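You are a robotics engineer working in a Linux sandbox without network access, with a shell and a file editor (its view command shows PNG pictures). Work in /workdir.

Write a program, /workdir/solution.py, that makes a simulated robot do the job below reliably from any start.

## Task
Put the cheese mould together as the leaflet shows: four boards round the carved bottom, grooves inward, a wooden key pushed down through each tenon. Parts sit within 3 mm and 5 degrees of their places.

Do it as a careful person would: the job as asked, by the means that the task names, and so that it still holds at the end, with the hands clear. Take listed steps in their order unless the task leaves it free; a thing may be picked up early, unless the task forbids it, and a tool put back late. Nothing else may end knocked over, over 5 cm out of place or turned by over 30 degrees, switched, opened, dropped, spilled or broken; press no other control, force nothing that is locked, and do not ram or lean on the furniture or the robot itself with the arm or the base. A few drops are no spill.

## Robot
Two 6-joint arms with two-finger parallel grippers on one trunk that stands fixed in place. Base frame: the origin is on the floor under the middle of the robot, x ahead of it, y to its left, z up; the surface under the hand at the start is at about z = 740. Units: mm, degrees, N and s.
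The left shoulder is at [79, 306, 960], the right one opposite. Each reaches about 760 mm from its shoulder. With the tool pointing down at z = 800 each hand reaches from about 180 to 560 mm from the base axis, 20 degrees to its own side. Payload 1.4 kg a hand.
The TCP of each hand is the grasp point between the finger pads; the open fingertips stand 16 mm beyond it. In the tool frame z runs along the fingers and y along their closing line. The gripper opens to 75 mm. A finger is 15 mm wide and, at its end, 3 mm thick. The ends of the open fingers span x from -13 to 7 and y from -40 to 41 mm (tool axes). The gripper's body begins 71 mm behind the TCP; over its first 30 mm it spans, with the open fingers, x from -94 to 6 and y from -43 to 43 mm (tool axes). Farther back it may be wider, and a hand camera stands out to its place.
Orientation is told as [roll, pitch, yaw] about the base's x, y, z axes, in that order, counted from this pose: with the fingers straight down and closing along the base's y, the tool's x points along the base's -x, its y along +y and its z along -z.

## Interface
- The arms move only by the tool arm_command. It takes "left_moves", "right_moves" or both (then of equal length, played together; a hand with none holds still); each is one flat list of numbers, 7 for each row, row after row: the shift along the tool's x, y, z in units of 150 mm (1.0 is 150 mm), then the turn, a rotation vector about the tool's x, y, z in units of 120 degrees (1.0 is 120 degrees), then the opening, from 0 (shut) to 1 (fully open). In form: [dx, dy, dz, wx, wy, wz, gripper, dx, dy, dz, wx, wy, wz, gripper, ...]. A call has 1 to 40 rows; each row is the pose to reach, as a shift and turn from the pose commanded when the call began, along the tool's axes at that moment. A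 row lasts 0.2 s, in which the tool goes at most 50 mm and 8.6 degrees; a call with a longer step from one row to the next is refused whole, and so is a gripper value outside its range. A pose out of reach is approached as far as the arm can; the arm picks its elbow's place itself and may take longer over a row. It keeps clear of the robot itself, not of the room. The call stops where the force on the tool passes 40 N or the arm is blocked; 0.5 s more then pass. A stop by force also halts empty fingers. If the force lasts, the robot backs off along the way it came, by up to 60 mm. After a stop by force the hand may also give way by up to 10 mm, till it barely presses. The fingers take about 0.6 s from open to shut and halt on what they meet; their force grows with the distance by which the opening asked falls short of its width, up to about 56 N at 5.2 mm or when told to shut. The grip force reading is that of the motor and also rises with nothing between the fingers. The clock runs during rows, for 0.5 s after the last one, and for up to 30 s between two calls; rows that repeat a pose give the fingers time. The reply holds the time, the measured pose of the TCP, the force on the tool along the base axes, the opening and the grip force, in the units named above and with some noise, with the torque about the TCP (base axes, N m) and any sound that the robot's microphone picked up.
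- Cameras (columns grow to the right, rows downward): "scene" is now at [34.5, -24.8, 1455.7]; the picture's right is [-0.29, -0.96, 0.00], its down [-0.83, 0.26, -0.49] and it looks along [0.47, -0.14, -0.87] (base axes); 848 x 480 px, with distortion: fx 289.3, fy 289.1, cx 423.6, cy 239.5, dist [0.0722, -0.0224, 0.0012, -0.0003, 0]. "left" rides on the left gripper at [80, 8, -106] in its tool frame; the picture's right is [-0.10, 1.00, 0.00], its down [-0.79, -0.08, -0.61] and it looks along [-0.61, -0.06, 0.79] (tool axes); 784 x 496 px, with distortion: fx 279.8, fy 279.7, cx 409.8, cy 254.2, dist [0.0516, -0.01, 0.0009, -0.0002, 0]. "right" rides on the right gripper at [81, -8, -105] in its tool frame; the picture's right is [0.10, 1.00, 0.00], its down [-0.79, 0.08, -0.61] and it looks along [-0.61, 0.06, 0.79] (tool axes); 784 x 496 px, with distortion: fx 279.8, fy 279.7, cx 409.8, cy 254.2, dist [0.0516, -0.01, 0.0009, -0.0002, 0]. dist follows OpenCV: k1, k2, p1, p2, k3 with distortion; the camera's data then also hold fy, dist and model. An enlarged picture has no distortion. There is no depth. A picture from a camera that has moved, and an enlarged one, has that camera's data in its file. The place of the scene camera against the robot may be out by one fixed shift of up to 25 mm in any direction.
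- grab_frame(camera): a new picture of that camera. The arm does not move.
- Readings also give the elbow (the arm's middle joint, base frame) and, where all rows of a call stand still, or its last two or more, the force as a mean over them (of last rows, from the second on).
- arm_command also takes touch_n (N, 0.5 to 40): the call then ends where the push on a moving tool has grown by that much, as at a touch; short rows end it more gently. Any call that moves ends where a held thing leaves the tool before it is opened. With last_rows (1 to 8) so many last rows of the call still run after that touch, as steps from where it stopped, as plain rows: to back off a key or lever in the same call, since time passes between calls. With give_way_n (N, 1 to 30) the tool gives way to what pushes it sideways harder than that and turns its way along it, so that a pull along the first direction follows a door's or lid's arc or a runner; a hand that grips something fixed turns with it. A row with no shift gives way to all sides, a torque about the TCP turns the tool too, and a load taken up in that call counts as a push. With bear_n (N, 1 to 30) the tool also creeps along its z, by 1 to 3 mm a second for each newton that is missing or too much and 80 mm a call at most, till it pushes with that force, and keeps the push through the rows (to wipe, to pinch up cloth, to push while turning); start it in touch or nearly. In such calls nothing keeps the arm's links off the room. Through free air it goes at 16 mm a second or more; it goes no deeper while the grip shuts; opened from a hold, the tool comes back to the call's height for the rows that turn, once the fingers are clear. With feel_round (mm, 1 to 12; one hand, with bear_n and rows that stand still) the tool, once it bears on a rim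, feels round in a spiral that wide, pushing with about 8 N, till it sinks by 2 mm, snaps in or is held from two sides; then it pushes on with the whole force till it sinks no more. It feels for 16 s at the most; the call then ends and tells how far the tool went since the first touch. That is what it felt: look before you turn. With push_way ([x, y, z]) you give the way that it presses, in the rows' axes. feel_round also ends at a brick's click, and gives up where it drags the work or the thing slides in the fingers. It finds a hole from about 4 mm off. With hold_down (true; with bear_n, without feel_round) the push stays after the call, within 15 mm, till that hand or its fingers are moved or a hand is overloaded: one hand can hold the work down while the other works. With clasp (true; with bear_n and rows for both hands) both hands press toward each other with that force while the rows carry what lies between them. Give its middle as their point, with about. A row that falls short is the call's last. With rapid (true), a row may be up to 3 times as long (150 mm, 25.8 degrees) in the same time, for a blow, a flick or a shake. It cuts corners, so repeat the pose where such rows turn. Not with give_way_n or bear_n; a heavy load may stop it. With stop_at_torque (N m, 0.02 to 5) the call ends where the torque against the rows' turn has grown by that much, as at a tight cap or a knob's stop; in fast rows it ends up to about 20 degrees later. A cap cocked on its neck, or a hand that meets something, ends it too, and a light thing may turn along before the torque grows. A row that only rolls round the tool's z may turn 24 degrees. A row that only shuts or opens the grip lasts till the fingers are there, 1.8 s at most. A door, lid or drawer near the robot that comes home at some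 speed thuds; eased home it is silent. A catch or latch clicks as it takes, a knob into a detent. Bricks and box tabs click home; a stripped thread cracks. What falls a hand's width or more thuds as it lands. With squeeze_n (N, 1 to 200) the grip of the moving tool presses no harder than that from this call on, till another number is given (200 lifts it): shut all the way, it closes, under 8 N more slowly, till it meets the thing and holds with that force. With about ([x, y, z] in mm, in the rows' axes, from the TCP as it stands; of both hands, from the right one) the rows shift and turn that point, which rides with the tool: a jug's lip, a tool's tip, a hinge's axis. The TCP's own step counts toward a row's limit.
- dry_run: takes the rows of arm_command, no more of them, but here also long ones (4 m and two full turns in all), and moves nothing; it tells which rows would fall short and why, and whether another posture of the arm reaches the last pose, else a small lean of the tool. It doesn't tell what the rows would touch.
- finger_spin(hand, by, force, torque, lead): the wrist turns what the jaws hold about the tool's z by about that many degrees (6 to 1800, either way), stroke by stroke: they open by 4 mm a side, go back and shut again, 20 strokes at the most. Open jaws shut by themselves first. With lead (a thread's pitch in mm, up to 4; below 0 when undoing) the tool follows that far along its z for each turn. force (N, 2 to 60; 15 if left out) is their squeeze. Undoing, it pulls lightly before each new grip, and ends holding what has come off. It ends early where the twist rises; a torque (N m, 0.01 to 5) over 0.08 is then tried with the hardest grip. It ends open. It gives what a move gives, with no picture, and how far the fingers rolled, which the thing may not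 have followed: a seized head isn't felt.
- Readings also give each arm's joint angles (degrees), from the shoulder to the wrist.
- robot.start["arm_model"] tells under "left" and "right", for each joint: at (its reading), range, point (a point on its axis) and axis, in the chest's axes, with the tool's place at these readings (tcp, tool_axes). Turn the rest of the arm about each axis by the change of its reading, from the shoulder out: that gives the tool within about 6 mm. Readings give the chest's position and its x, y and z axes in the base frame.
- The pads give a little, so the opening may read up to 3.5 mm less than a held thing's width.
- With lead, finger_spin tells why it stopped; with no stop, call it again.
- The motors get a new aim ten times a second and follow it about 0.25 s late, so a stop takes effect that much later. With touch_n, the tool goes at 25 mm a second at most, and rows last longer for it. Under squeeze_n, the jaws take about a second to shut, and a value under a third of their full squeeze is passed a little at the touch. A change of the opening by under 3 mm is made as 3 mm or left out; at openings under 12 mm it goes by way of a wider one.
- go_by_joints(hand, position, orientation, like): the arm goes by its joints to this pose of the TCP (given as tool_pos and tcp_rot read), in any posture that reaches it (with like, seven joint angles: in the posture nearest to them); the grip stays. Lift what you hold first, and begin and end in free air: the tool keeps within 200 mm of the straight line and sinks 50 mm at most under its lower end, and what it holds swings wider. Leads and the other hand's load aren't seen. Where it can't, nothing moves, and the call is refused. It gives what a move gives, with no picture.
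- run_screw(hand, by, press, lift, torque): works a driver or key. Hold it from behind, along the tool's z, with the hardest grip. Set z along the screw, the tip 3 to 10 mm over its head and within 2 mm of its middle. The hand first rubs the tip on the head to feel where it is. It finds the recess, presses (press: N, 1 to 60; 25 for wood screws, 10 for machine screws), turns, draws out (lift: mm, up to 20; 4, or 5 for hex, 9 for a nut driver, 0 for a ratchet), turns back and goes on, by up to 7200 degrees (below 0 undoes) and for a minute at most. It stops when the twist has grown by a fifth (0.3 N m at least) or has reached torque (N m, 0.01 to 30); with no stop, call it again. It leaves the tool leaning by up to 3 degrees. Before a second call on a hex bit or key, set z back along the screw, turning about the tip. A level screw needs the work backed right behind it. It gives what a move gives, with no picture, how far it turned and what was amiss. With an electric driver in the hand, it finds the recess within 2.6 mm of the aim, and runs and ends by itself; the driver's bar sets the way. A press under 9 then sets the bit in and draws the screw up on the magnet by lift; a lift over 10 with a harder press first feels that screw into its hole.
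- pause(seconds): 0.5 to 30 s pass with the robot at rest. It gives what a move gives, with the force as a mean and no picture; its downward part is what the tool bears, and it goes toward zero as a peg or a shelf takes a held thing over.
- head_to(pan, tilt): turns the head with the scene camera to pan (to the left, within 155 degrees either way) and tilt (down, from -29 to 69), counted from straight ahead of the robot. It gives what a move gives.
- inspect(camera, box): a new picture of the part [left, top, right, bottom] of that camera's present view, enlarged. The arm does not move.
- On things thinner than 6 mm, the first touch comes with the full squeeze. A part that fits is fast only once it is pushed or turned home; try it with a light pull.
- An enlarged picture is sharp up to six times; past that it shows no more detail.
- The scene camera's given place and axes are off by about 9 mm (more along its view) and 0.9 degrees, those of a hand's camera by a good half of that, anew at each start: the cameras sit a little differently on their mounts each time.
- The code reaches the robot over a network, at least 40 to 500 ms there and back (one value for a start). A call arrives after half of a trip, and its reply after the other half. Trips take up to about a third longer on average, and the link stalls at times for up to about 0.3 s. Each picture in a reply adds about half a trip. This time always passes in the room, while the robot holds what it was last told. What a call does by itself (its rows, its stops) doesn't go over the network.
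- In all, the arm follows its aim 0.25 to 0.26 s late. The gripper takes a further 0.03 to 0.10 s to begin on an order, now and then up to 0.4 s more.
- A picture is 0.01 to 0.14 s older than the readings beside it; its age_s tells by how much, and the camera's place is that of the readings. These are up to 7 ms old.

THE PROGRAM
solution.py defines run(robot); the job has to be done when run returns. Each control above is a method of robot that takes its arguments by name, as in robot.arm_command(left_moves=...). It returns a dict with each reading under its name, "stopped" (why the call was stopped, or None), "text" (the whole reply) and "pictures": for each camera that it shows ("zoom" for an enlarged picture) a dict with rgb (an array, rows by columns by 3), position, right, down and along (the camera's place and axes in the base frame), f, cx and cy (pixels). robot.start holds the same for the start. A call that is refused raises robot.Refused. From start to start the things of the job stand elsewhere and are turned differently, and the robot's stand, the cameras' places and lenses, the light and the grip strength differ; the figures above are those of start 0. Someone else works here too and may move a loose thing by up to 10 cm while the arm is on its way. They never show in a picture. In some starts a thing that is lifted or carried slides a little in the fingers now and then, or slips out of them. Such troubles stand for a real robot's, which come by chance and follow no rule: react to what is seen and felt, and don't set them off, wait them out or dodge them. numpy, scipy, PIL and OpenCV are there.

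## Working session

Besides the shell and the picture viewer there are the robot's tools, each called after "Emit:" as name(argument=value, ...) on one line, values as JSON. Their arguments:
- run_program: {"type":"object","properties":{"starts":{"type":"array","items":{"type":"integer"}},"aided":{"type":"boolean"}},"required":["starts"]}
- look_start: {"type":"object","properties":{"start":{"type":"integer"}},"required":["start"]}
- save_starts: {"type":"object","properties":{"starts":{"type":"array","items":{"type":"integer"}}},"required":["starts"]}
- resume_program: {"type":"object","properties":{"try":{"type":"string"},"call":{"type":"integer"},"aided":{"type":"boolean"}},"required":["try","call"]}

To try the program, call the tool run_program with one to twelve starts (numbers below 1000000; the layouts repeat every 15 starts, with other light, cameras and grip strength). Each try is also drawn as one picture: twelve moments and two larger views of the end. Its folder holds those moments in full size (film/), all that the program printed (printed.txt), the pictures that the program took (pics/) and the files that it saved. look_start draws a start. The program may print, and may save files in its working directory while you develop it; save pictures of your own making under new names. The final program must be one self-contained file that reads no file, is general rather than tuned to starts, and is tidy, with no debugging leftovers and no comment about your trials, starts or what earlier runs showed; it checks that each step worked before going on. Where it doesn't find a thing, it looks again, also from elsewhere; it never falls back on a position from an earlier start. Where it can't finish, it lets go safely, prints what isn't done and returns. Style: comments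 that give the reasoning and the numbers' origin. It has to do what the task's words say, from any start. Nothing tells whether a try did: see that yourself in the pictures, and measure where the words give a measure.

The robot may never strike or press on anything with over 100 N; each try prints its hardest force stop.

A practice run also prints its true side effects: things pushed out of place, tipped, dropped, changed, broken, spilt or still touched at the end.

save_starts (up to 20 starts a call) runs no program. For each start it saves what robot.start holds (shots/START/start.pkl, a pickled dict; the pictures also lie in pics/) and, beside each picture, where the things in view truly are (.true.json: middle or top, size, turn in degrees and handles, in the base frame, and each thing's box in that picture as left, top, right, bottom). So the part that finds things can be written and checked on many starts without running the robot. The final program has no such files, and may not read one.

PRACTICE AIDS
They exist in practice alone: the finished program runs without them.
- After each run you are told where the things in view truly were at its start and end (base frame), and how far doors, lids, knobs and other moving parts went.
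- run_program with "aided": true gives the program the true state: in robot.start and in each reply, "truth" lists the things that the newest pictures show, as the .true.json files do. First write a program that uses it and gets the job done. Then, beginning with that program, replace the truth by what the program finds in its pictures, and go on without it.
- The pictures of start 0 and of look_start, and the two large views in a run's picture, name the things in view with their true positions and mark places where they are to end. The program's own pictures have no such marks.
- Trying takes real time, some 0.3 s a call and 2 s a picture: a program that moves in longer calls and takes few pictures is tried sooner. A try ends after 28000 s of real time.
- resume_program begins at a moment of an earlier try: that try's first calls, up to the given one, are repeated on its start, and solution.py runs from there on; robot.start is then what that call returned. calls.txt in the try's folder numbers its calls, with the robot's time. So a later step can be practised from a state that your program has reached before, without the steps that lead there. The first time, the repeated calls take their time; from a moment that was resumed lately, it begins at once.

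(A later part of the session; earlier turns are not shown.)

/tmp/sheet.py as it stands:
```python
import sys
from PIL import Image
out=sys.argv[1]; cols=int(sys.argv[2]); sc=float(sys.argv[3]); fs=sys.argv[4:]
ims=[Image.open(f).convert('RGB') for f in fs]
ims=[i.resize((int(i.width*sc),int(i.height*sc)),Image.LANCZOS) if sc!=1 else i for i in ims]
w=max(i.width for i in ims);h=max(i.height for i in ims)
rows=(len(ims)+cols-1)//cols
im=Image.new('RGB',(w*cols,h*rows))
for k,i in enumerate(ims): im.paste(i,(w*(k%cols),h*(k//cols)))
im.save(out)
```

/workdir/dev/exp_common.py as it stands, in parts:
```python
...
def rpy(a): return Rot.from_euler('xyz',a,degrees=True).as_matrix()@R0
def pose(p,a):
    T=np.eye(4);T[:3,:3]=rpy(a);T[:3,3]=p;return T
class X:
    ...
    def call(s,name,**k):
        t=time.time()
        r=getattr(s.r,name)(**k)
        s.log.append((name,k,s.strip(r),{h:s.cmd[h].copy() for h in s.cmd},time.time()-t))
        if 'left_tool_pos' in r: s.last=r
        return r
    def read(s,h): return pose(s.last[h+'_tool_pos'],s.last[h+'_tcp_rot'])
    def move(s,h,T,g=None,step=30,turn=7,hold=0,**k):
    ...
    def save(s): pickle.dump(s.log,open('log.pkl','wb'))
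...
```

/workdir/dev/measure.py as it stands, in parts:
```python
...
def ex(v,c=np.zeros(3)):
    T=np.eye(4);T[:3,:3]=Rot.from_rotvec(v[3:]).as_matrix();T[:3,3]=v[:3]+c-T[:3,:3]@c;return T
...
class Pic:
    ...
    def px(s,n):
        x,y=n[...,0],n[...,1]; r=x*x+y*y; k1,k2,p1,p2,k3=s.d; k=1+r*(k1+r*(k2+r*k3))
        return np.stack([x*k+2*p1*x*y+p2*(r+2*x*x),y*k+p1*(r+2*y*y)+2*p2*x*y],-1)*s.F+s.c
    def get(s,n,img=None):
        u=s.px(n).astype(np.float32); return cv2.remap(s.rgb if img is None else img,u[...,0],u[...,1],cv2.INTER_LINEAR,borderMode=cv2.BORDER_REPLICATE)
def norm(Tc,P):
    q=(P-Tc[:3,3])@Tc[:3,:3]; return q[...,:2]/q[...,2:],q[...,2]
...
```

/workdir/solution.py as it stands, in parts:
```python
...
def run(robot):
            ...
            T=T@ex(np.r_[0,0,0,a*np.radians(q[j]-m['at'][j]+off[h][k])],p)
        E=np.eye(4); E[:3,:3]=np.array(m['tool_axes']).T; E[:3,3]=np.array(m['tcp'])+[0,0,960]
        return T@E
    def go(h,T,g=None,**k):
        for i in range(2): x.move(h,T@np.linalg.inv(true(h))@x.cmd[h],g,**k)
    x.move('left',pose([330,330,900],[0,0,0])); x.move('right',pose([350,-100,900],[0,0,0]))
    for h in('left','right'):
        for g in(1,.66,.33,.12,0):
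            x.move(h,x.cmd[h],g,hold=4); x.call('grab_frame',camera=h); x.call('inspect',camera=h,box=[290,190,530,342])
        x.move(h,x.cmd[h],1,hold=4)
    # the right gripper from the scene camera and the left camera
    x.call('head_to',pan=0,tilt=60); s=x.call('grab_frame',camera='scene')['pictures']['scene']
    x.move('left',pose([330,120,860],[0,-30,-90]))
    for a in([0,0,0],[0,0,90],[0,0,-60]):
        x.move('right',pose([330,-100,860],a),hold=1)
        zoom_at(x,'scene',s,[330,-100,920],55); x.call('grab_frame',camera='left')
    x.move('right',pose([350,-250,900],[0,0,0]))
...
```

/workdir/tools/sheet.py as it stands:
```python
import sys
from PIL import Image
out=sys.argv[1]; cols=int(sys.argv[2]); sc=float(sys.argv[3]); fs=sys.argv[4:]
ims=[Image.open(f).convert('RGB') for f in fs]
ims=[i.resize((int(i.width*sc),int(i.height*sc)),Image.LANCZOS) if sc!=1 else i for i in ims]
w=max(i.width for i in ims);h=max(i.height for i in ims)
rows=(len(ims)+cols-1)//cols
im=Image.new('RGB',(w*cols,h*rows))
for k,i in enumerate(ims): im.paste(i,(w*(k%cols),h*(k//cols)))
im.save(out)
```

View /tmp/a.png

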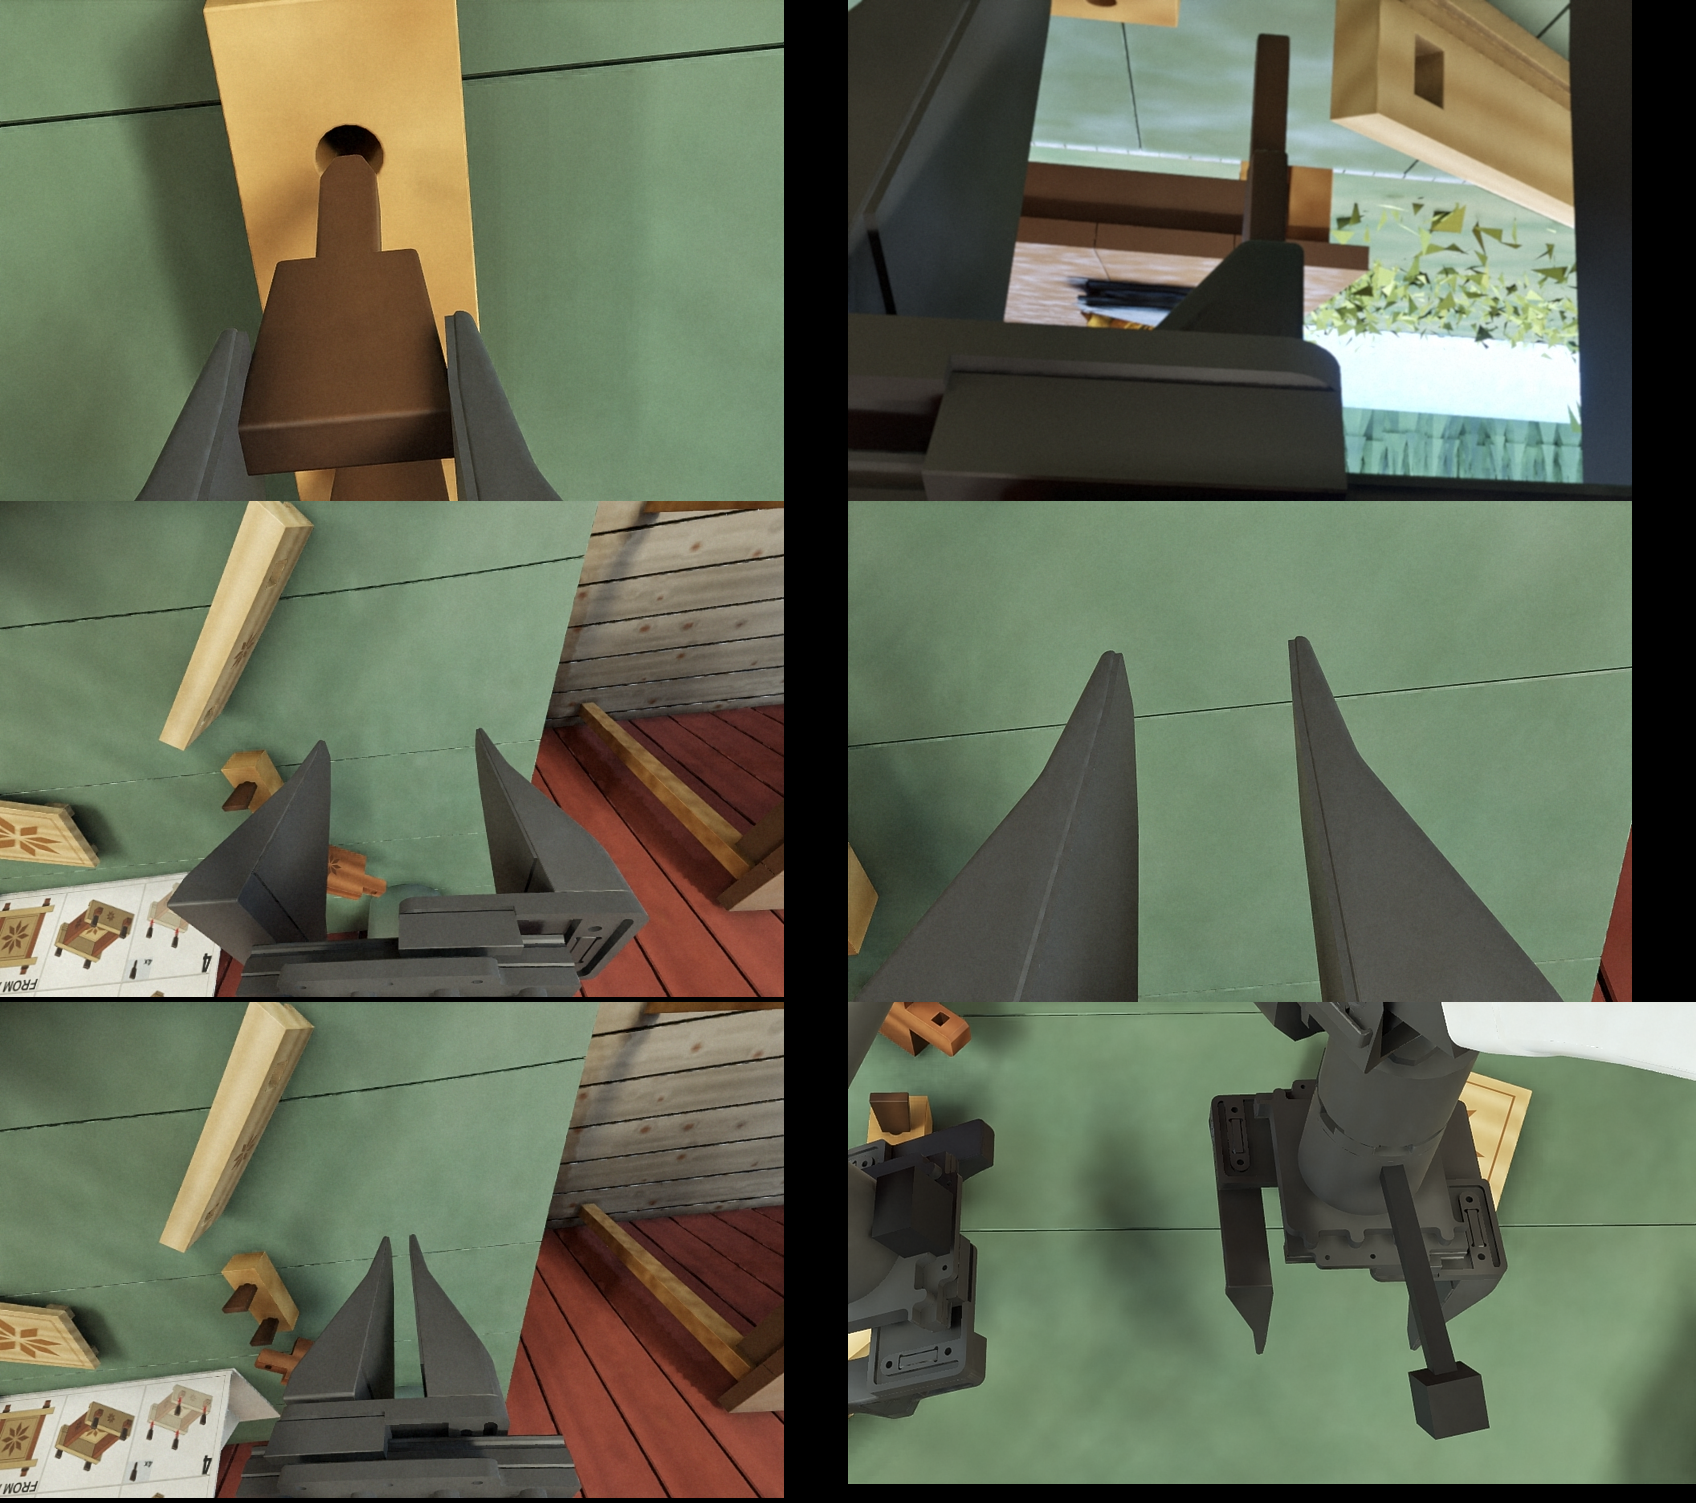

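```bash
cd /workdir; cat > /tmp/f1.py <<'E'
import sys; sys.path.insert(0,'/workdir/dev')
from measure import *
from exp_common import pose
from scipy.optimize import least_squares
log=pickle.load(open('runs/006_start0/log.pkl','rb'))
P='runs/006_start0/pics/'
# hand-picked points: (file, opening, finger sign, pixel)
obs={'tip':[('005_left',74.9,-1,(323,239)),('005_left',74.9,1,(478,227)),('016_left',9.9,-1,(388,234)),('016_left',9.9,1,(411,232))],
     'tiprear':[('005_left',74.9,-1,(330,258)),('013_zoom',25.1,-1,(284,203))],
     'kink':[('013_zoom',25.1,-1,(196,272)),('013_zoom',25.1,1,(512,251))],
     'frontbase':[('005_left',74.9,-1,(237,402)),('016_left',9.9,-1,(352,395))],
     'outerbase':[('005_left',74.9,-1,(168,404)),('016_left',9.9,-1,(287,396))]}
r=log[3][2]; E=pose(r['left_tool_pos'],r['left_tcp_rot']); M=np.linalg.inv(E)@Pic(P+'005_left.png').T0
print(M.round(3))
M=M@ex(np.r_[5,-2.4,-1.8,0,0,0])
for k,o in obs.items():
    ps=[Pic(P+f+'.png') for f,*_ in o]
    f=lambda x:np.concatenate([p.px(norm(M,np.array([x[0],s*(w/2+x[1]),x[2]]))[0])-u for p,(_,w,s,u) in zip(ps,o)])
    s=least_squares(f,[0,0,0]); print(k,s.x.round(1),s.fun.round(1))
E
python3 /tmp/f1.py
```

```text
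[[-9.8000e-02 -7.8700e-01 -6.1000e-01  8.0144e+01]
 [ 9.9500e-01 -7.8000e-02 -5.9000e-02  8.1590e+00]
 [-1.0000e-03 -6.1300e-01  7.9000e-01 -1.0618e+02]
 [ 0.0000e+00  0.0000e+00  0.0000e+00  1.0000e+00]]
tip [ 5.2  1.4 12.4] [-0.2  0.3 -2.1 -0.3 -2.2  0.2 -0.2  0.1]
tiprear [-2.7 -0.8  8.8] [-0.2 -2.6  0.1  0.8]
kink [ 0.1  9.4 -9.6] [ 0.1  1.4 -0.1 -1.4]
frontbase [  5.6   5.3 -67.8] [ 0.   0.4 -0.  -0.4]
outerbase [  9.1  22.  -68.7] [ 0.   0.4 -0.  -0.4]
```

```bash
cd /workdir; cat > /tmp/f2.py <<'E'
import sys; sys.path.insert(0,'/workdir/dev')
from measure import *
from exp_common import pose
from scipy.ndimage import gaussian_filter1d as gf
log=pickle.load(open('runs/006_start0/log.pkl','rb'))
fs=[f for f in sorted(glob.glob('runs/006_start0/pics/*.png')) if '000_' not in f]
items=[];k=0;last=None
for l in log[1:]:
    if 'left_tool_pos' in l[2]: last=l[2]
    if l[0] in('grab_frame','inspect'):
        f=fs[k];k+=1
        if k<=20:
            h=l[1]['camera']; items.append([Pic(f),h,last[h+'_width'],(0,h)])
M0={}
for s in range(15):
    d=pickle.load(open(f'shots/{s}/start.pkl','rb'))
    for h in('left','right'):
        p=Pic(f'shots/{s}/pics/000_{h}.png'); M0[s,h]=np.linalg.inv(pose(d[h+'_tool_pos'],d[h+'_tcp_rot']))@p.T0
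        items.append([p,h,d[h+'_width'],(s,h)])
keys=list(M0); print(np.array([M0[k][:3,3] for k in keys]).round(0).tolist())
V=np.array([[6,0,15],[-5,0,15],[-50,0,-45],[6,0,-60],[6,3,15],[6,7,-5],[6,21,-60.]])
ED=[(0,1),(1,2),(0,3),(4,5),(5,6),(0,4)]
def pts(V,w,e,t,sg):
    P=np.array([V[ED[a][0]]*(1-b)+V[ED[a][1]]*b for a,b in zip(e,t)]); P[:,1]=(P[:,1]+w/2)*sg; return P
def smp(p,Tc,V,w):
    e=[];t=[];sg=[]
    for s in(1,-1):
        for a,m in enumerate((3,24,0,10,16,2)):
            e+=[a]*m; t+=list((np.arange(m)+.7)/(m+.4)); sg+=[s]*m
    e,t,sg=map(np.array,(e,t,sg)); P=pts(V,w,e,t,sg); n,z=norm(Tc,P); tn=norm(Tc,pts(V,w,e,t+.01,sg))[0]-n; tn/=np.linalg.norm(tn,axis=1)[:,None]
    nr=np.c_[-tn[:,1],tn[:,0]]*sg[:,None]*np.array([1,1,1,-1,-1,-1])[e][:,None]
    return e,t,sg,P,n,z,nr
def gm(p):
    r=p.rgb; c=(r.max(2)-r.min(2))/(r.max(2)+25); return cv2.GaussianBlur(np.clip(c*1.,0,.3)/.3+np.clip((r.max(2)-110)/60,0,1),(0,0),.7).clip(0,1).astype(np.float32)
for it in items: it.append(gm(it[0]))
C={k:np.eye(4) for k in keys}
for k in keys:
    p,h,w,_,m=[i for i in items if i[3]==k][0]; best=-9
    e,t,sg,P,n,z,nr=smp(p,M0[k],V,w); a=np.arange(-12,12.1,1.); G=np.array(np.meshgrid(a,a,a[::2])).reshape(3,-1).T
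    q=(P-M0[k][:3,3])@M0[k][:3,:3]; q=q[None]-G[:,None]; n=q[...,:2]/q[...,2:]
    sc=(p.get(n-nr*3/280,m)-p.get(n+nr*3/280,m)).mean(1); sgn=np.sign(sc[np.abs(sc).argmax()]) if k==keys[0] else sgn
    C[k]=ex(np.r_[G[(sc*sgn).argmax()],0,0,0])
N=V.size+6*len(keys)
for Rmm in(3,3,2.5,2,2,1.5,1.5,1,1,.8,.8,.6,.6,.6):
    H=np.zeros((N,N));b=np.zeros(N);st=[]
    for p,h,w,k,m in items:
        if w<5: continue
        Tc=M0[k]@C[k]; e,t,sg,P,n,z,nr=smp(p,Tc,V,w); f=p.F[0]; R=Rmm*f/130
        s=np.arange(-R-3,R+3.01,.5); nn=n[:,None]+s[None,:,None]*nr[:,None]/f
        pr=p.get(nn); g=np.linalg.norm(gf(pr,1.6,axis=1,order=1),axis=2); gs=-sgn*gf(p.get(nn,m),3,axis=1,order=1)
        kk=(g*(gs>.02)*(np.abs(s)<=R)).argmax(1).clip(1,len(s)-2); i=np.arange(len(kk)); a_,b_,c_=g[i,kk-1],g[i,kk],g[i,kk+1]
        dd=s[kk]+(.25*(a_-c_)/np.minimum(a_-2*b_+c_,-1e-6)).clip(-.5,.5); u=p.px(n); ok=(gs[i,kk]>.02)&(b_>2)&(u[:,1]<490)&(u[:,0]>3)&(u[:,0]<780)
        q=(P-Tc[:3,3])@Tc[:3,:3]; gq=np.c_[nr,-(nr*n).sum(1)]/z[:,None]*f; gw=gq@Tc[:3,:3].T; gw[:,1]*=sg
        J=np.zeros((len(P),N))
        for j in range(len(P)):
            a,c=ED[e[j]]; J[j,3*a:3*a+3]+=gw[j]*(1-t[j]); J[j,3*c:3*c+3]+=gw[j]*t[j]
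        o=V.size+6*keys.index(k); J[:,o:o+3]=-gq; J[:,o+3:o+6]=-np.cross(q,gq)
        W=ok/(1+(dd/(R/3))**2)*(.5 if 'zoom' in p.f else 2); H+=J.T@(J*W[:,None]); b+=J.T@(W*dd); st.append(np.median(np.abs(dd[ok])))
    pr=np.r_[[1.]*V.size,[1/16]*3+[1/np.radians(.35)**2]*3]; pr=np.r_[pr[:V.size],np.tile(pr[V.size:],len(keys))]
    for j,k in enumerate(keys): o=V.size+6*j; b[o:o+6]-=pr[o:o+6]*np.r_[C[k][:3,3],Rot.from_matrix(C[k][:3,:3]).as_rotvec()]
    x=np.linalg.solve(H+np.diag(pr),b); V=V+x[:V.size].reshape(-1,3)
    for j,k in enumerate(keys): C[k]=C[k]@ex(x[V.size+6*j:][:6])
print(np.round(st,2)); print(V.round(2))
A=np.array([np.r_[C[k][:3,3],Rot.from_matrix(C[k][:3,:3]).as_rotvec(degrees=True)] for k in keys]); print(A[:2].round(2),A[::2].mean(0).round(2),A[1::2].mean(0).round(2),A.std(0).round(2))
for j in(1,5,11,15,22,25):
    p,h,w,k,m=items[j]; im=p.rgb.astype(np.uint8).copy()
    for u in p.px(smp(p,M0[k]@C[k],V,w)[4]): cv2.circle(im,tuple((u*16).astype(int)),20,(255,0,255),-1,cv2.LINE_AA,4)
    Image.fromarray(im).save(f'/tmp/f_{j:02d}.png')
E
python3 /tmp/f2.py; python3 tools/sheet.py /tmp/a.png 2 1 /tmp/f_{01,05,15,22}.png
```

```text
[[80.0, 8.0, -106.0], [81.0, -7.0, -105.0], [79.0, 8.0, -106.0], [79.0, -8.0, -106.0], [80.0, 8.0, -106.0], [80.0, -8.0, -106.0], [80.0, 7.0, -106.0], [80.0, -8.0, -106.0], [80.0, 8.0, -106.0], [80.0, -7.0, -106.0], [79.0, 8.0, -106.0], [79.0, -8.0, -106.0], [80.0, 7.0, -106.0], [80.0, -8.0, -106.0], [79.0, 8.0, -106.0], [79.0, -8.0, -106.0], [79.0, 8.0, -106.0], [79.0, -8.0, -106.0], [79.0, 9.0, -106.0], [81.0, -8.0, -105.0], [79.0, 8.0, -106.0], [79.0, -8.0, -106.0], [80.0, 8.0, -106.0], [80.0, -8.0, -106.0], [79.0, 8.0, -106.0], [79.0, -8.0, -106.0], [79.0, 7.0, -106.0], [80.0, -8.0, -106.0], [79.0, 8.0, -106.0], [79.0, -8.0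, -106.0]]
[0.21 0.39 0.27 0.79 0.23 0.46 0.46 0.74 0.17 0.49 0.24 0.68 0.23 0.37
 0.37 0.62 0.31 0.18 0.14 0.17 0.15 0.15 0.22 0.19 0.14 0.13 0.11 0.11
 0.16 0.16 0.16 0.13 0.16 0.14 0.16 0.25 0.13 0.13 0.15 0.21 0.16 0.14
 0.13 0.21 0.13 0.13]
[[ 7.230e+00 -2.000e-02  1.416e+01]
 [-4.760e+00 -5.800e-01  1.157e+01]
 [-5.293e+01  2.190e+00 -4.281e+01]
 [ 6.000e+00  0.000e+00 -6.000e+01]
 [ 8.010e+00  2.650e+00  1.476e+01]
 [ 8.030e+00  7.580e+00 -1.304e+01]
 [ 8.090e+00  2.641e+01 -5.847e+01]]
[[ 4.18 -6.14  1.31 -0.1   0.2  -0.37]
 [-7.21  7.62 -1.42  0.26  0.38  0.12]] [ 1.11 -1.32  0.71 -0.05  0.04 -0.02] [-0.48  1.12 -0.87  0.05  0.1  -0.04] [3.19 3.54 6.16 0.25 0.15 0.25]
```

View /tmp/a.png

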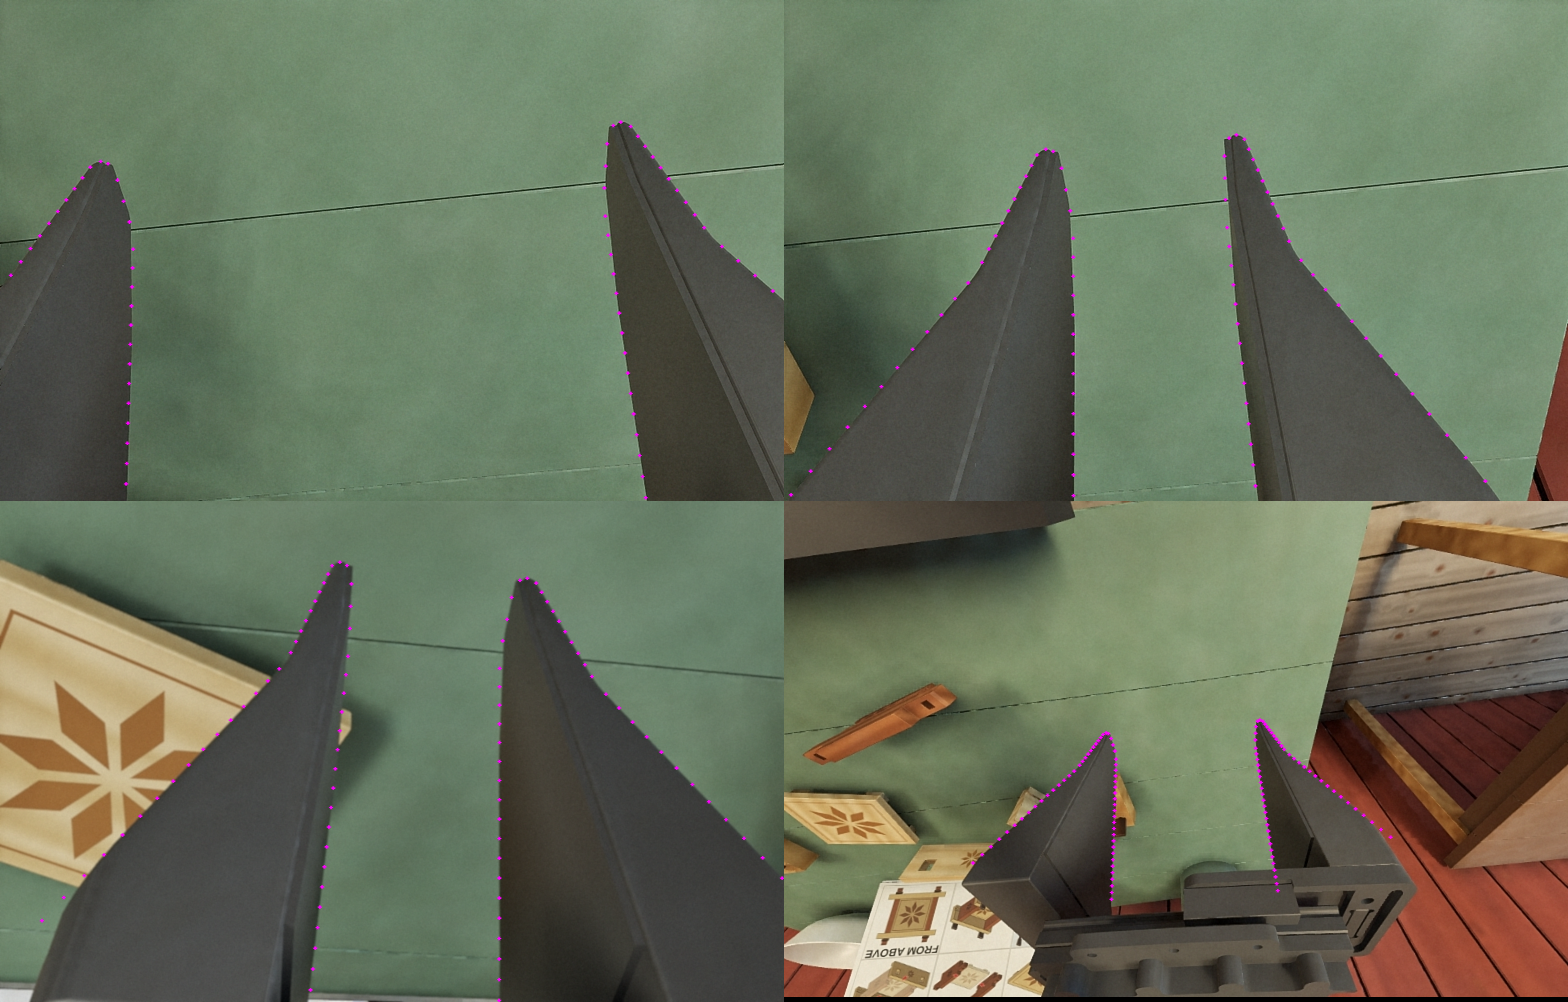

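```bash
cd /workdir; cat dev/exp_common.py > solution.py; cat >> solution.py <<'E'
def run(robot):
    x=X(robot); h='right'
    def rel(d,**k):
        T=x.cmd[h].copy(); T[:3,3]+=d; return x.move(h,T,**k)
    def watch(n,s=.5):
        for i in range(n):
            r=x.call('pause',seconds=s); E=x.read(h); T=x.cmd[h]
            print('     t',r['t'],(E[:3,3]-T[:3,3]).round(1),Rot.from_matrix(E[:3,:3]@T[:3,:3].T).as_rotvec(degrees=True).round(1),r[h+'_mean force'],r[h+'_joint angles'])
    x.move(h,pose([350,-140,880],[0,0,0])); x.move(h,pose([350,-140,790],[0,0,0])); watch(6)
    for i in range(4): rel([0,4,0],step=2); watch(2)
    for i in range(2): rel([0,-4,0],step=2); watch(2)
    rel([0,0,10],step=3); watch(4)
    for i in range(3): rel([0,0,-4],step=2); watch(2)
    for d in (.5,.5,.5,.5,-.5,-.5,-.5,-.5): rel([d,0,0]); watch(1)
    print('press'); x.move(h,pose([350,-140,770],[0,0,0]),0.5)
    for i in range(11): rel([0,0,-2.5],hold=2)
    x.move(h,pose([350,-140,775],[0,0,0]))
    print('touch'); r=rel([0,0,-40],step=2,touch_n=4); print([l for l in r['text'].split('\n') if not l.startswith(('left','chest','head'))]); watch(1)
    x.cmd[h]=x.read(h); rel([0,0,20]); watch(1)
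    x.move(h,pose([490,-181,810],[0,-10,0]),1); x.move(h,pose([509,-181,790],[0,-10,0]),1)
    r=rel([0,0,-25],step=2,touch_n=4); x.cmd[h]=x.read(h); rel([0,0,-4],hold=2)
    x.call('grab_frame',camera='right')
    T=x.cmd[h].copy(); T[:3,3]+=[-130,100,0]; T[:3,:3]=rpy([0,-10,23]); r=x.move(h,T,step=10)
    x.call('grab_frame',camera='right')
    rel([0,0,60]); x.call('grab_frame',camera='scene')
    x.save()
E
```

```text
(no output)
```

Emit:
run_program(starts=[0], aided=true)

```text
start 0: the program ran to its end; ended at 111 s after 82 calls; force stops 0; side effects: none; picture: runs/007_start0/film.png
truly, at the start (base frame, mm): carved mould bottom middle [509.0, -181.0, 751.0], turned -113.0 degrees; tenon board middle [634.0, 181.0, 772.0], turned -130.0 degrees; mortise board middle [302.0, 206.0, 772.0], turned 133.0 degrees; tenon board middle [319.0, -359.0, 772.0], turned 143.0 degrees; mortise board middle [615.0, -516.0, 772.0], turned -99.0 degrees; wooden key middle [452.0, 145.0, 773.0], turned -90.0 degrees; wooden key middle [512.0, 145.0, 773.0], turned -90.0 degrees; wooden key middle [452.0, -445.0, 773.0], turned -90.0 degrees; wooden key middle [512.0, -445.0, 773.0], turned -90.0 degrees
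truly, at the end (base frame, mm): carved mould bottom middle [509.0, -181.0, 751.0], turned -113.0 degrees; tenon board middle [634.0, 181.0, 772.0], turned -130.0 degrees; mortise board middle [302.0, 206.0, 772.0], turned 133.0 degrees; tenon board middle [319.0, -359.0, 772.0], turned 143.0 degrees; wooden key middle [452.0, 145.0, 773.0], turned -90.0 degrees; wooden key middle [512.0, 145.0, 773.0], turned -90.0 degrees; leaflet middle [758.0, -198.0, 873.0], turned -88.0 degrees
40.   747.5] lag [0.9 1.2 8. ] [ 0.2 -0.1 -0.1] F [-1.6, 0.1, 5.4] w 38.0 None t 88.6 real 1.2 []
right cmd [ 350. -140.  745.] lag [ 0.9  1.2 10.4] [ 0.2 -0.1 -0.1] F [-1.1, -0.7, 6.3] w 38.0 None t 90.0 real 1.1 []
right cmd [ 350.  -140.   742.5] lag [ 0.8  1.5 12.8] [ 0.2 -0.1 -0.1] F [-1.8, -0.1, 8.2] w 38.0 None t 91.5 real 1.5 []
right cmd [ 350. -140.  775.] lag [-3.7 -1.4 -3.2] [-0.2  0.7 -0.1] F [-0.3, 0.2, -1.5] w 38.0 None t 92.7 real 0.9 []
touch
right cmd [ 350. -140.  735.] lag [-3.9 -0.5 36.7] [-0.1  0.7  0. ] F [-0.5, -0.2, 0.2] w 38.0 stopped in row 2 (right hand): the force on the tool changed by as much as was asked; the commanded pose now lies on the row's line, as far along as the tool got t 94.1 real 1.0 []
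['t: 94.1', 'right_tool_pos: [346.1, -140.5, 771.7]', 'right_tcp_rot: [-0.1, 0.7, 0.0]', 'right_force: [-0.5, -0.2, 0.2]', 'right_moment: [0.01, 0.0, -0.01]', 'right_width: 38.0', 'right_gripper_force: 0.1', 'right_joint angles: [25.7, 36.2, 0.0, 107.4, 37.0, 89.8, 25.7]', 'right_elbow: [217.7, -223.7, 1172.9]', "right joints allow a turn about the tool's z of: [90.0, -150.0]", "stopped in row 2 (right hand): the force on the tool changed by as much as was asked; the commanded pose now lies on the row's line, as far along as the tool got"]
     t 95.4 [-3.9 -0.5 36.7] [-0.1  0.7  0. ] [0.48, -0.17, 0.06] [25.7, 36.2, 0.0, 107.4, 37.0, 89.8, 25.7]
right cmd [ 346.1 -140.5  791.7] lag [-1.9 -1.4 -2.7] [-0.2  0.3  0. ] F [1.6, 1.1, -1.5] w 38.0 None t 96.4 real 1.1 []
     t 97.8 [-1.9 -1.2 -2.9] [-0.2  0.3  0. ] [-0.18, -0.21, -1.01] [25.7, 33.8, 0.0, 106.8, 40.5, 89.8, 25.7]
right cmd [ 490. -181.  810.] lag [0.1 1.8 1.1] [ 0.2 -0.2 -0.3] F [-6.9, -2.6, 0.2] w 74.9 None t 99.8 real 1.7 []
right cmd [ 509. -181.  790.] lag [-1.8  2.   0.8] [ 0.1 -0.  -0.3] F [-7.8, -1.6, 0.3] w 74.9 None t 100.8 real 0.8 []
right cmd [ 509. -181.  765.] lag [-1.1  1.6 25.3] [ 0.1  0.1 -0.3] F [-9.9, -2.0, 0.5] w 74.9 stopped in row 2 (right hand): the force on the tool changed by as much as was asked; the commanded pose now lies on the row's line, as far along as the tool got t 102.1 real 1.3 []
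right cmd [ 507.9 -179.4  786.3] lag [1.4 0.5 3.8] [ 0.1 -0.3  0. ] F [-0.2, -0.2, 0.1] w 74.9 None t 103.5 real 1.0 []
right cmd [377.9 -79.4 786.3] lag [ 0.5 -2.9 -1.8] [-0.4  0.3  0. ] F [3.1, 1.1, -1.4] w 74.9 None t 108.2 real 3.3 []
right cmd [377.9 -79.4 846.3] lag [ 0.6 -3.9 -3.1] [-0.5  0.3  0. ] F [-4.0, -1.7, -1.2] w 74.9 None t 110.1 real 1.3 []
```

```bash
cd /workdir; D=$(ls -d runs/* | tail -1); sed 's/real.*//; s/right cmd//' $D/printed.txt | head -84
```

```text
 [ 350. -140.  880.] lag [-0.9 -0.7  0.6] [ 0.2 -0.1  0.3] F [-6.5, -3.9, -1.8] w 74.9 None t 3.6 
 [ 350. -140.  790.] lag [1.  1.8 2.1] [ 0.3 -0.3  0.2] F [1.6, -0.1, 1.7] w 74.9 None t 5.0 
     t 6.3 [1.1 1.5 2.3] [ 0.3 -0.3  0.2] [0.37, -0.05, 0.98] [25.7, 33.5, 0.0, 106.0, 40.1, 89.9, 25.5]
     t 7.6 [1.  1.5 2.2] [ 0.3 -0.3  0.2] [0.46, -0.1, 0.92] [25.7, 33.5, 0.0, 106.0, 40.1, 89.9, 25.5]
     t 9.0 [1.  1.5 2.2] [ 0.3 -0.3  0.2] [0.09, -0.28, 0.78] [25.7, 33.5, 0.0, 106.0, 40.1, 89.9, 25.5]
     t 10.3 [1.  1.5 2.2] [ 0.3 -0.3  0.2] [0.13, 0.01, 0.42] [25.7, 33.5, 0.0, 106.0, 40.1, 89.9, 25.5]
     t 11.7 [0.9 1.5 2.1] [ 0.3 -0.3  0.2] [0.12, -0.18, 0.9] [25.7, 33.5, 0.0, 106.0, 40.1, 89.9, 25.5]
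     t 13.0 [0.9 1.5 2.1] [ 0.3 -0.3  0.2] [0.23, -0.13, 0.88] [25.7, 33.5, 0.0, 106.0, 40.1, 89.9, 25.5]
 [ 350. -136.  790.] lag [-0.7 -0.5  0.9] [ 0.2 -0.1  0.2] F [-1.6, -1.1, -0.2] w 74.9 None t 14.2 
     t 15.5 [-0.7 -0.5  0.9] [ 0.2 -0.1  0.2] [-1.62, -1.1, 0.55] [26.1, 33.8, 0.0, 106.0, 40.1, 89.9, 25.8]
     t 16.8 [-0.8  0.   1. ] [ 0.2 -0.1  0.2] [-0.98, -0.98, 0.16] [26.2, 33.8, 0.0, 106.0, 40.1, 89.9, 25.9]
 [ 350. -132.  790.] lag [-0.8  0.1  0.9] [ 0.2 -0.2  0.2] F [-1.5, -1.9, -0.1] w 74.9 None t 18.1 
     t 19.6 [-0.7  0.1  0.9] [ 0.2 -0.2  0.2] [-1.65, -1.47, -0.06] [26.7, 34.0, 0.0, 105.5, 40.2, 89.9, 26.5]
     t 20.9 [-0.7  0.1  0.9] [ 0.2 -0.2  0.2] [-1.65, -1.14, 0.33] [26.7, 34.0, 0.0, 105.5, 40.2, 89.9, 26.5]
 [ 350. -128.  790.] lag [ 0.4 -0.2  1.2] [ 0.3 -0.3  0.2] F [-2.0, -1.8, -0.7] w 74.9 None t 22.1 
     t 23.5 [ 0.5 -0.2  1.2] [ 0.3 -0.3  0.2] [-1.81, -1.4, 0.56] [27.1, 34.3, 0.0, 104.9, 40.4, 89.9, 26.9]
     t 24.8 [ 0.5 -0.1  1.2] [ 0.3 -0.3  0.2] [-1.37, -1.21, 0.5] [27.2, 34.3, 0.0, 104.8, 40.4, 89.9, 26.9]
 [ 350. -124.  790.] lag [ 0.  -0.2  0.6] [ 0.3 -0.2  0.2] F [-1.7, -1.4, 0.0] w 74.9 None t 26.0 
     t 27.4 [ 0.1 -0.1  0.6] [ 0.3 -0.2  0.2] [-1.62, -1.11, 0.29] [27.7, 34.8, 0.0, 104.3, 40.6, 89.9, 27.5]
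     t 28.7 [ 0.1 -0.1  0.6] [ 0.3 -0.2  0.2] [-1.27, -1.07, 0.2] [27.7, 34.8, 0.0, 104.3, 40.6, 89.9, 27.5]
 [ 350. -128.  790.] lag [0.4 2.3 0.5] [ 0.2 -0.2  0.1] F [-0.1, 1.7, -0.3] w 74.9 None t 29.9 
     t 31.3 [0.3 2.3 0.4] [ 0.2 -0.2  0.1] [0.6, 0.51, -0.06] [27.5, 34.8, 0.0, 104.4, 40.6, 89.9, 27.4]
     t 32.6 [0.3 2.2 0.4] [ 0.2 -0.1  0.1] [0.58, 0.74, 0.08] [27.5, 34.8, 0.0, 104.4, 40.6, 89.9, 27.4]
 [ 350. -132.  790.] lag [-0.9  0.8 -1.3] [ 0.1  0.3 -0.1] F [0.8, 2.0, 0.0] w 74.9 None t 33.9 
     t 35.2 [-0.9  0.7 -1.4] [ 0.   0.3 -0.1] [0.95, 1.15, -0.47] [26.8, 34.7, 0.0, 105.0, 40.5, 89.8, 26.9]
     t 36.5 [-0.9  0.7 -1.4] [ 0.   0.3 -0.1] [1.07, 0.74, -0.36] [26.8, 34.7, 0.0, 105.0, 40.5, 89.8, 26.9]
 [ 350. -132.  800.] lag [-2.  -0.2 -3.3] [-0.1  0.5  0. ] F [-3.0, -1.1, -1.2] w 74.9 None t 38.2 
     t 39.6 [-1.6 -0.2 -3.1] [ 0.   0.5 -0.1] [-0.11, 0.03, -1.17] [26.7, 33.6, 0.0, 104.6, 42.1, 89.8, 26.8]
     t 40.9 [-1.6 -0.2 -3.1] [ 0.   0.4 -0.1] [-0.17, 0.33, -1.12] [26.7, 33.6, 0.0, 104.6, 42.1, 89.8, 26.8]
     t 42.3 [-1.5 -0.2 -3. ] [ 0.   0.4 -0.1] [-0.31, 0.01, -0.9] [26.7, 33.6, 0.0, 104.6, 42.1, 89.8, 26.8]
     t 43.6 [-1.5 -0.2 -3. ] [ 0.   0.4 -0.1] [0.05, 0.42, -1.03] [26.7, 33.6, 0.0, 104.6, 42.1, 89.8, 26.8]
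 [ 350. -132.  796.] lag [-0.2  0.6  0.3] [ 0.1  0.1 -0.1] F [0.0, 0.8, 2.6] w 74.9 None t 44.8 
     t 46.1 [0.1 0.8 0.5] [ 0.2  0.1 -0.1] [0.09, 0.07, 0.5] [26.7, 33.7, 0.0, 104.6, 41.7, 89.8, 26.8]
     t 47.5 [0.1 0.7 0.5] [ 0.2  0.1 -0.1] [0.01, 0.03, -0.14] [26.7, 33.7, 0.0, 104.6, 41.7, 89.8, 26.8]
 [ 350. -132.  792.] lag [1.  1.2 2.8] [ 0.3 -0.3 -0.1] F [-0.7, 0.7, -0.5] w 74.9 None t 48.7 
     t 50.1 [0.9 1.2 2.8] [ 0.3 -0.3 -0.1] [-0.17, 0.18, 1.1] [26.7, 33.8, 0.0, 104.9, 41.0, 89.8, 26.8]
     t 51.4 [0.9 1.2 2.7] [ 0.3 -0.3 -0.1] [0.07, 0.22, 1.24] [26.7, 33.8, 0.0, 104.9, 41.0, 89.8, 26.8]
 [ 350. -132.  788.] lag [1.  1.4 2.8] [ 0.3 -0.2 -0.1] F [-0.2, 0.7, 0.4] w 74.9 None t 52.7 
     t 54.1 [0.9 1.3 2.8] [ 0.3 -0.2 -0.1] [0.12, 0.29, 0.87] [26.7, 34.3, 0.0, 105.0, 40.3, 89.8, 26.8]
     t 55.4 [0.9 1.3 2.8] [ 0.3 -0.2 -0.1] [-0.13, 0.21, 0.56] [26.7, 34.3, 0.0, 105.1, 40.3, 89.8, 26.8]
 [ 350.5 -132.   788. ] lag [-0.2  1.   1.6] [ 0.2 -0.  -0.1] F [-0.7, 0.4, 0.6] w 74.9 None t 56.5 
     t 57.8 [-0.2  1.   1.6] [ 0.2 -0.  -0.1] [-1.0, -0.2, 0.78] [26.7, 34.5, 0.0, 105.0, 40.3, 89.8, 26.8]
 [ 351. -132.  788.] lag [-0.7  1.   1.6] [ 0.2 -0.  -0.1] F [-0.9, 0.4, 1.0] w 74.9 None t 58.8 
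     t 60.1 [-0.6  1.   1.6] [ 0.2 -0.  -0.1] [-1.03, -0.12, 0.59] [26.7, 34.5, 0.0, 105.0, 40.3, 89.8, 26.8]
 [ 351.5 -132.   788. ] lag [-1.   0.9  1. ] [ 0.2 -0.  -0.1] F [-0.7, -0.7, 0.1] w 74.9 None t 61.2 
     t 62.5 [-1.   0.9  1. ] [ 0.2 -0.  -0.1] [-1.74, -0.63, 0.59] [26.7, 34.7, 0.0, 105.0, 40.3, 89.8, 26.8]
 [ 352. -132.  788.] lag [-0.1  0.9  1.3] [ 0.2 -0.1 -0.1] F [-0.6, 0.3, 0.9] w 74.9 None t 63.6 
     t 64.9 [0.  1.  1.3] [ 0.2 -0.1 -0.1] [-1.56, -0.4, 0.19] [26.6, 34.8, 0.0, 104.7, 40.4, 89.8, 26.7]
 [ 351.5 -132.   788. ] lag [0.7 1.2 1.2] [ 0.3 -0.2 -0.1] F [0.0, 0.0, 0.5] w 74.9 None t 66.0 
     t 67.3 [0.7 1.2 1.2] [ 0.3 -0.1 -0.1] [-0.51, 0.31, 0.52] [26.6, 34.8, 0.0, 104.7, 40.3, 89.8, 26.7]
 [ 351. -132.  788.] lag [1.2 1.1 1.2] [ 0.3 -0.1 -0.1] F [0.2, -0.5, 0.7] w 74.9 None t 68.3 
     t 69.8 [1.2 1.1 1.2] [ 0.2 -0.1 -0.1] [-0.33, 0.07, 0.63] [26.6, 34.8, 0.0, 104.7, 40.3, 89.8, 26.7]
 [ 350.5 -132.   788. ] lag [1.4 1.4 1.2] [ 0.2 -0.1  0. ] F [0.2, -0.2, 0.1] w 74.9 None t 70.9 
     t 72.2 [1.4 1.4 1.2] [ 0.2 -0.1  0. ] [0.38, 0.32, 0.23] [26.7, 34.7, 0.0, 104.8, 40.3, 89.8, 26.7]
 [ 350. -132.  788.] lag [0.9 0.8 0.4] [0.2 0.  0. ] F [1.7, 0.3, 0.3] w 74.9 None t 73.2 
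     t 74.5 [0.7 0.8 0.3] [ 0.2  0.1 -0. ] [0.77, 0.64, 0.15] [26.7, 34.7, 0.0, 105.0, 40.2, 89.8, 26.7]
press
 [ 350. -140.  770.] lag [0.9 0.8 1.5] [ 0.3 -0.2 -0.1] F [-0.1, 0.8, 2.4] w 38.0 None t 75.5 
 [ 350.  -140.   767.5] lag [1.  1.3 2. ] [ 0.3 -0.3 -0.1] F [-0.8, 0.4, 0.9] w 38.0 None t 76.9 
 [ 350. -140.  765.] lag [1.1 1.1 2. ] [ 0.3 -0.3 -0.1] F [-0.1, -0.5, 0.2] w 38.0 None t 78.4 
 [ 350.  -140.   762.5] lag [0.8 1.3 1.8] [ 0.3 -0.2 -0.1] F [0.5, 0.0, 1.0] w 38.0 None t 79.9 
 [ 350. -140.  760.] lag [0.3 1.2 1.7] [ 0.2 -0.1 -0.1] F [0.5, 0.6, 1.7] w 38.0 None t 81.4 
 [ 350.  -140.   757.5] lag [0.7 1.4 2.5] [ 0.3 -0.1 -0.1] F [-0.6, 1.1, 0.3] w 38.0 None t 82.8 
 [ 350. -140.  755.] lag [0.8 1.  2.2] [ 0.2 -0.1 -0.1] F [-0.1, 0.3, 0.6] w 38.0 None t 84.3 
 [ 350.  -140.   752.5] lag [0.9 1.2 3.2] [ 0.2 -0.1 -0.1] F [-1.4, 0.8, 2.6] w 38.0 None t 85.7 
 [ 350. -140.  750.] lag [0.9 1.2 5.6] [ 0.2 -0.1 -0.1] F [-1.5, -0.1, 4.5] w 38.0 None t 87.1 
 [ 350.  -140.   747.5] lag [0.9 1.2 8. ] [ 0.2 -0.1 -0.1] F [-1.6, 0.1, 5.4] w 38.0 None t 88.6 
 [ 350. -140.  745.] lag [ 0.9  1.2 10.4] [ 0.2 -0.1 -0.1] F [-1.1, -0.7, 6.3] w 38.0 None t 90.0 
 [ 350.  -140.   742.5] lag [ 0.8  1.5 12.8] [ 0.2 -0.1 -0.1] F [-1.8, -0.1, 8.2] w 38.0 None t 91.5 
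 [ 350. -140.  775.] lag [-3.7 -1.4 -3.2] [-0.2  0.7 -0.1] F [-0.3, 0.2, -1.5] w 38.0 None t 92.7 
touch
 [ 350. -140.  735.] lag [-3.9 -0.5 36.7] [-0.1  0.7  0. ] F [-0.5, -0.2, 0.2] w 38.0 stopped in row 2 (right hand): the force on the tool changed by as much as was asked; the commanded pose now lies on the row's line, as far along as the tool got t 94.1 
['t: 94.1', 'right_tool_pos: [346.1, -140.5, 771.7]', 'right_tcp_rot: [-0.1, 0.7, 0.0]', 'right_force: [-0.5, -0.2, 0.2]', 'right_moment: [0.01, 0.0, -0.01]', 'right_width: 38.0', 'right_gripper_force: 0.1', 'right_joint angles: [25.7, 36.2, 0.0, 107.4, 37.0, 89.8, 25.7]', 'right_elbow: [217.7, -223.7, 1172.9]', "right joints allow a turn about the tool's z of: [90.0, -150.0]", "stopped in row 2 (right hand): the force on the tool changed by as much as was asked; the commanded pose now lies on the row's line, as far along as the tool got"]
     t 95.4 [-3.9 -0.5 36.7] [-0.1  0.7  0. ] [0.48, -0.17, 0.06] [25.7, 36.2, 0.0, 107.4, 37.0, 89.8, 25.7]
 [ 346.1 -140.5  791.7] lag [-1.9 -1.4 -2.7] [-0.2  0.3  0. ] F [1.6, 1.1, -1.5] w 38.0 None t 96.4 
     t 97.8 [-1.9 -1.2 -2.9] [-0.2  0.3  0. ] [-0.18, -0.21, -1.01] [25.7, 33.8, 0.0, 106.8, 40.5, 89.8, 25.7]
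 [ 490. -181.  810.] lag [0.1 1.8 1.1] [ 0.2 -0.2 -0.3] F [-6.9, -2.6, 0.2] w 74.9 None t 99.8 
 [ 509. -181.  790.] lag [-1.8  2.   0.8] [ 0.1 -0.  -0.3] F [-7.8, -1.6, 0.3] w 74.9 None t 100.8 
 [ 509. -181.  765.] lag [-1.1  1.6 25.3] [ 0.1  0.1 -0.3] F [-9.9, -2.0, 0.5] w 74.9 stopped in row 2 (right hand): the force on the tool changed by as much as was asked; the commanded pose now lies on the row's line, as far along as the tool got t 102.1 
 [ 507.9 -179.4  786.3] lag [1.4 0.5 3.8] [ 0.1 -0.3  0. ] F [-0.2, -0.2, 0.1] w 74.9 None t 103.5 
 [377.9 -79.4 786.3] lag [ 0.5 -2.9 -1.8] [-0.4  0.3  0. ] F [3.1, 1.1, -1.4] w 74.9 None t 108.2 
 [377.9 -79.4 846.3] lag [ 0.6 -3.9 -3.1] [-0.5  0.3  0. ] F [-4.0, -1.7, -1.2] w 74.9 None t 110.1 
```

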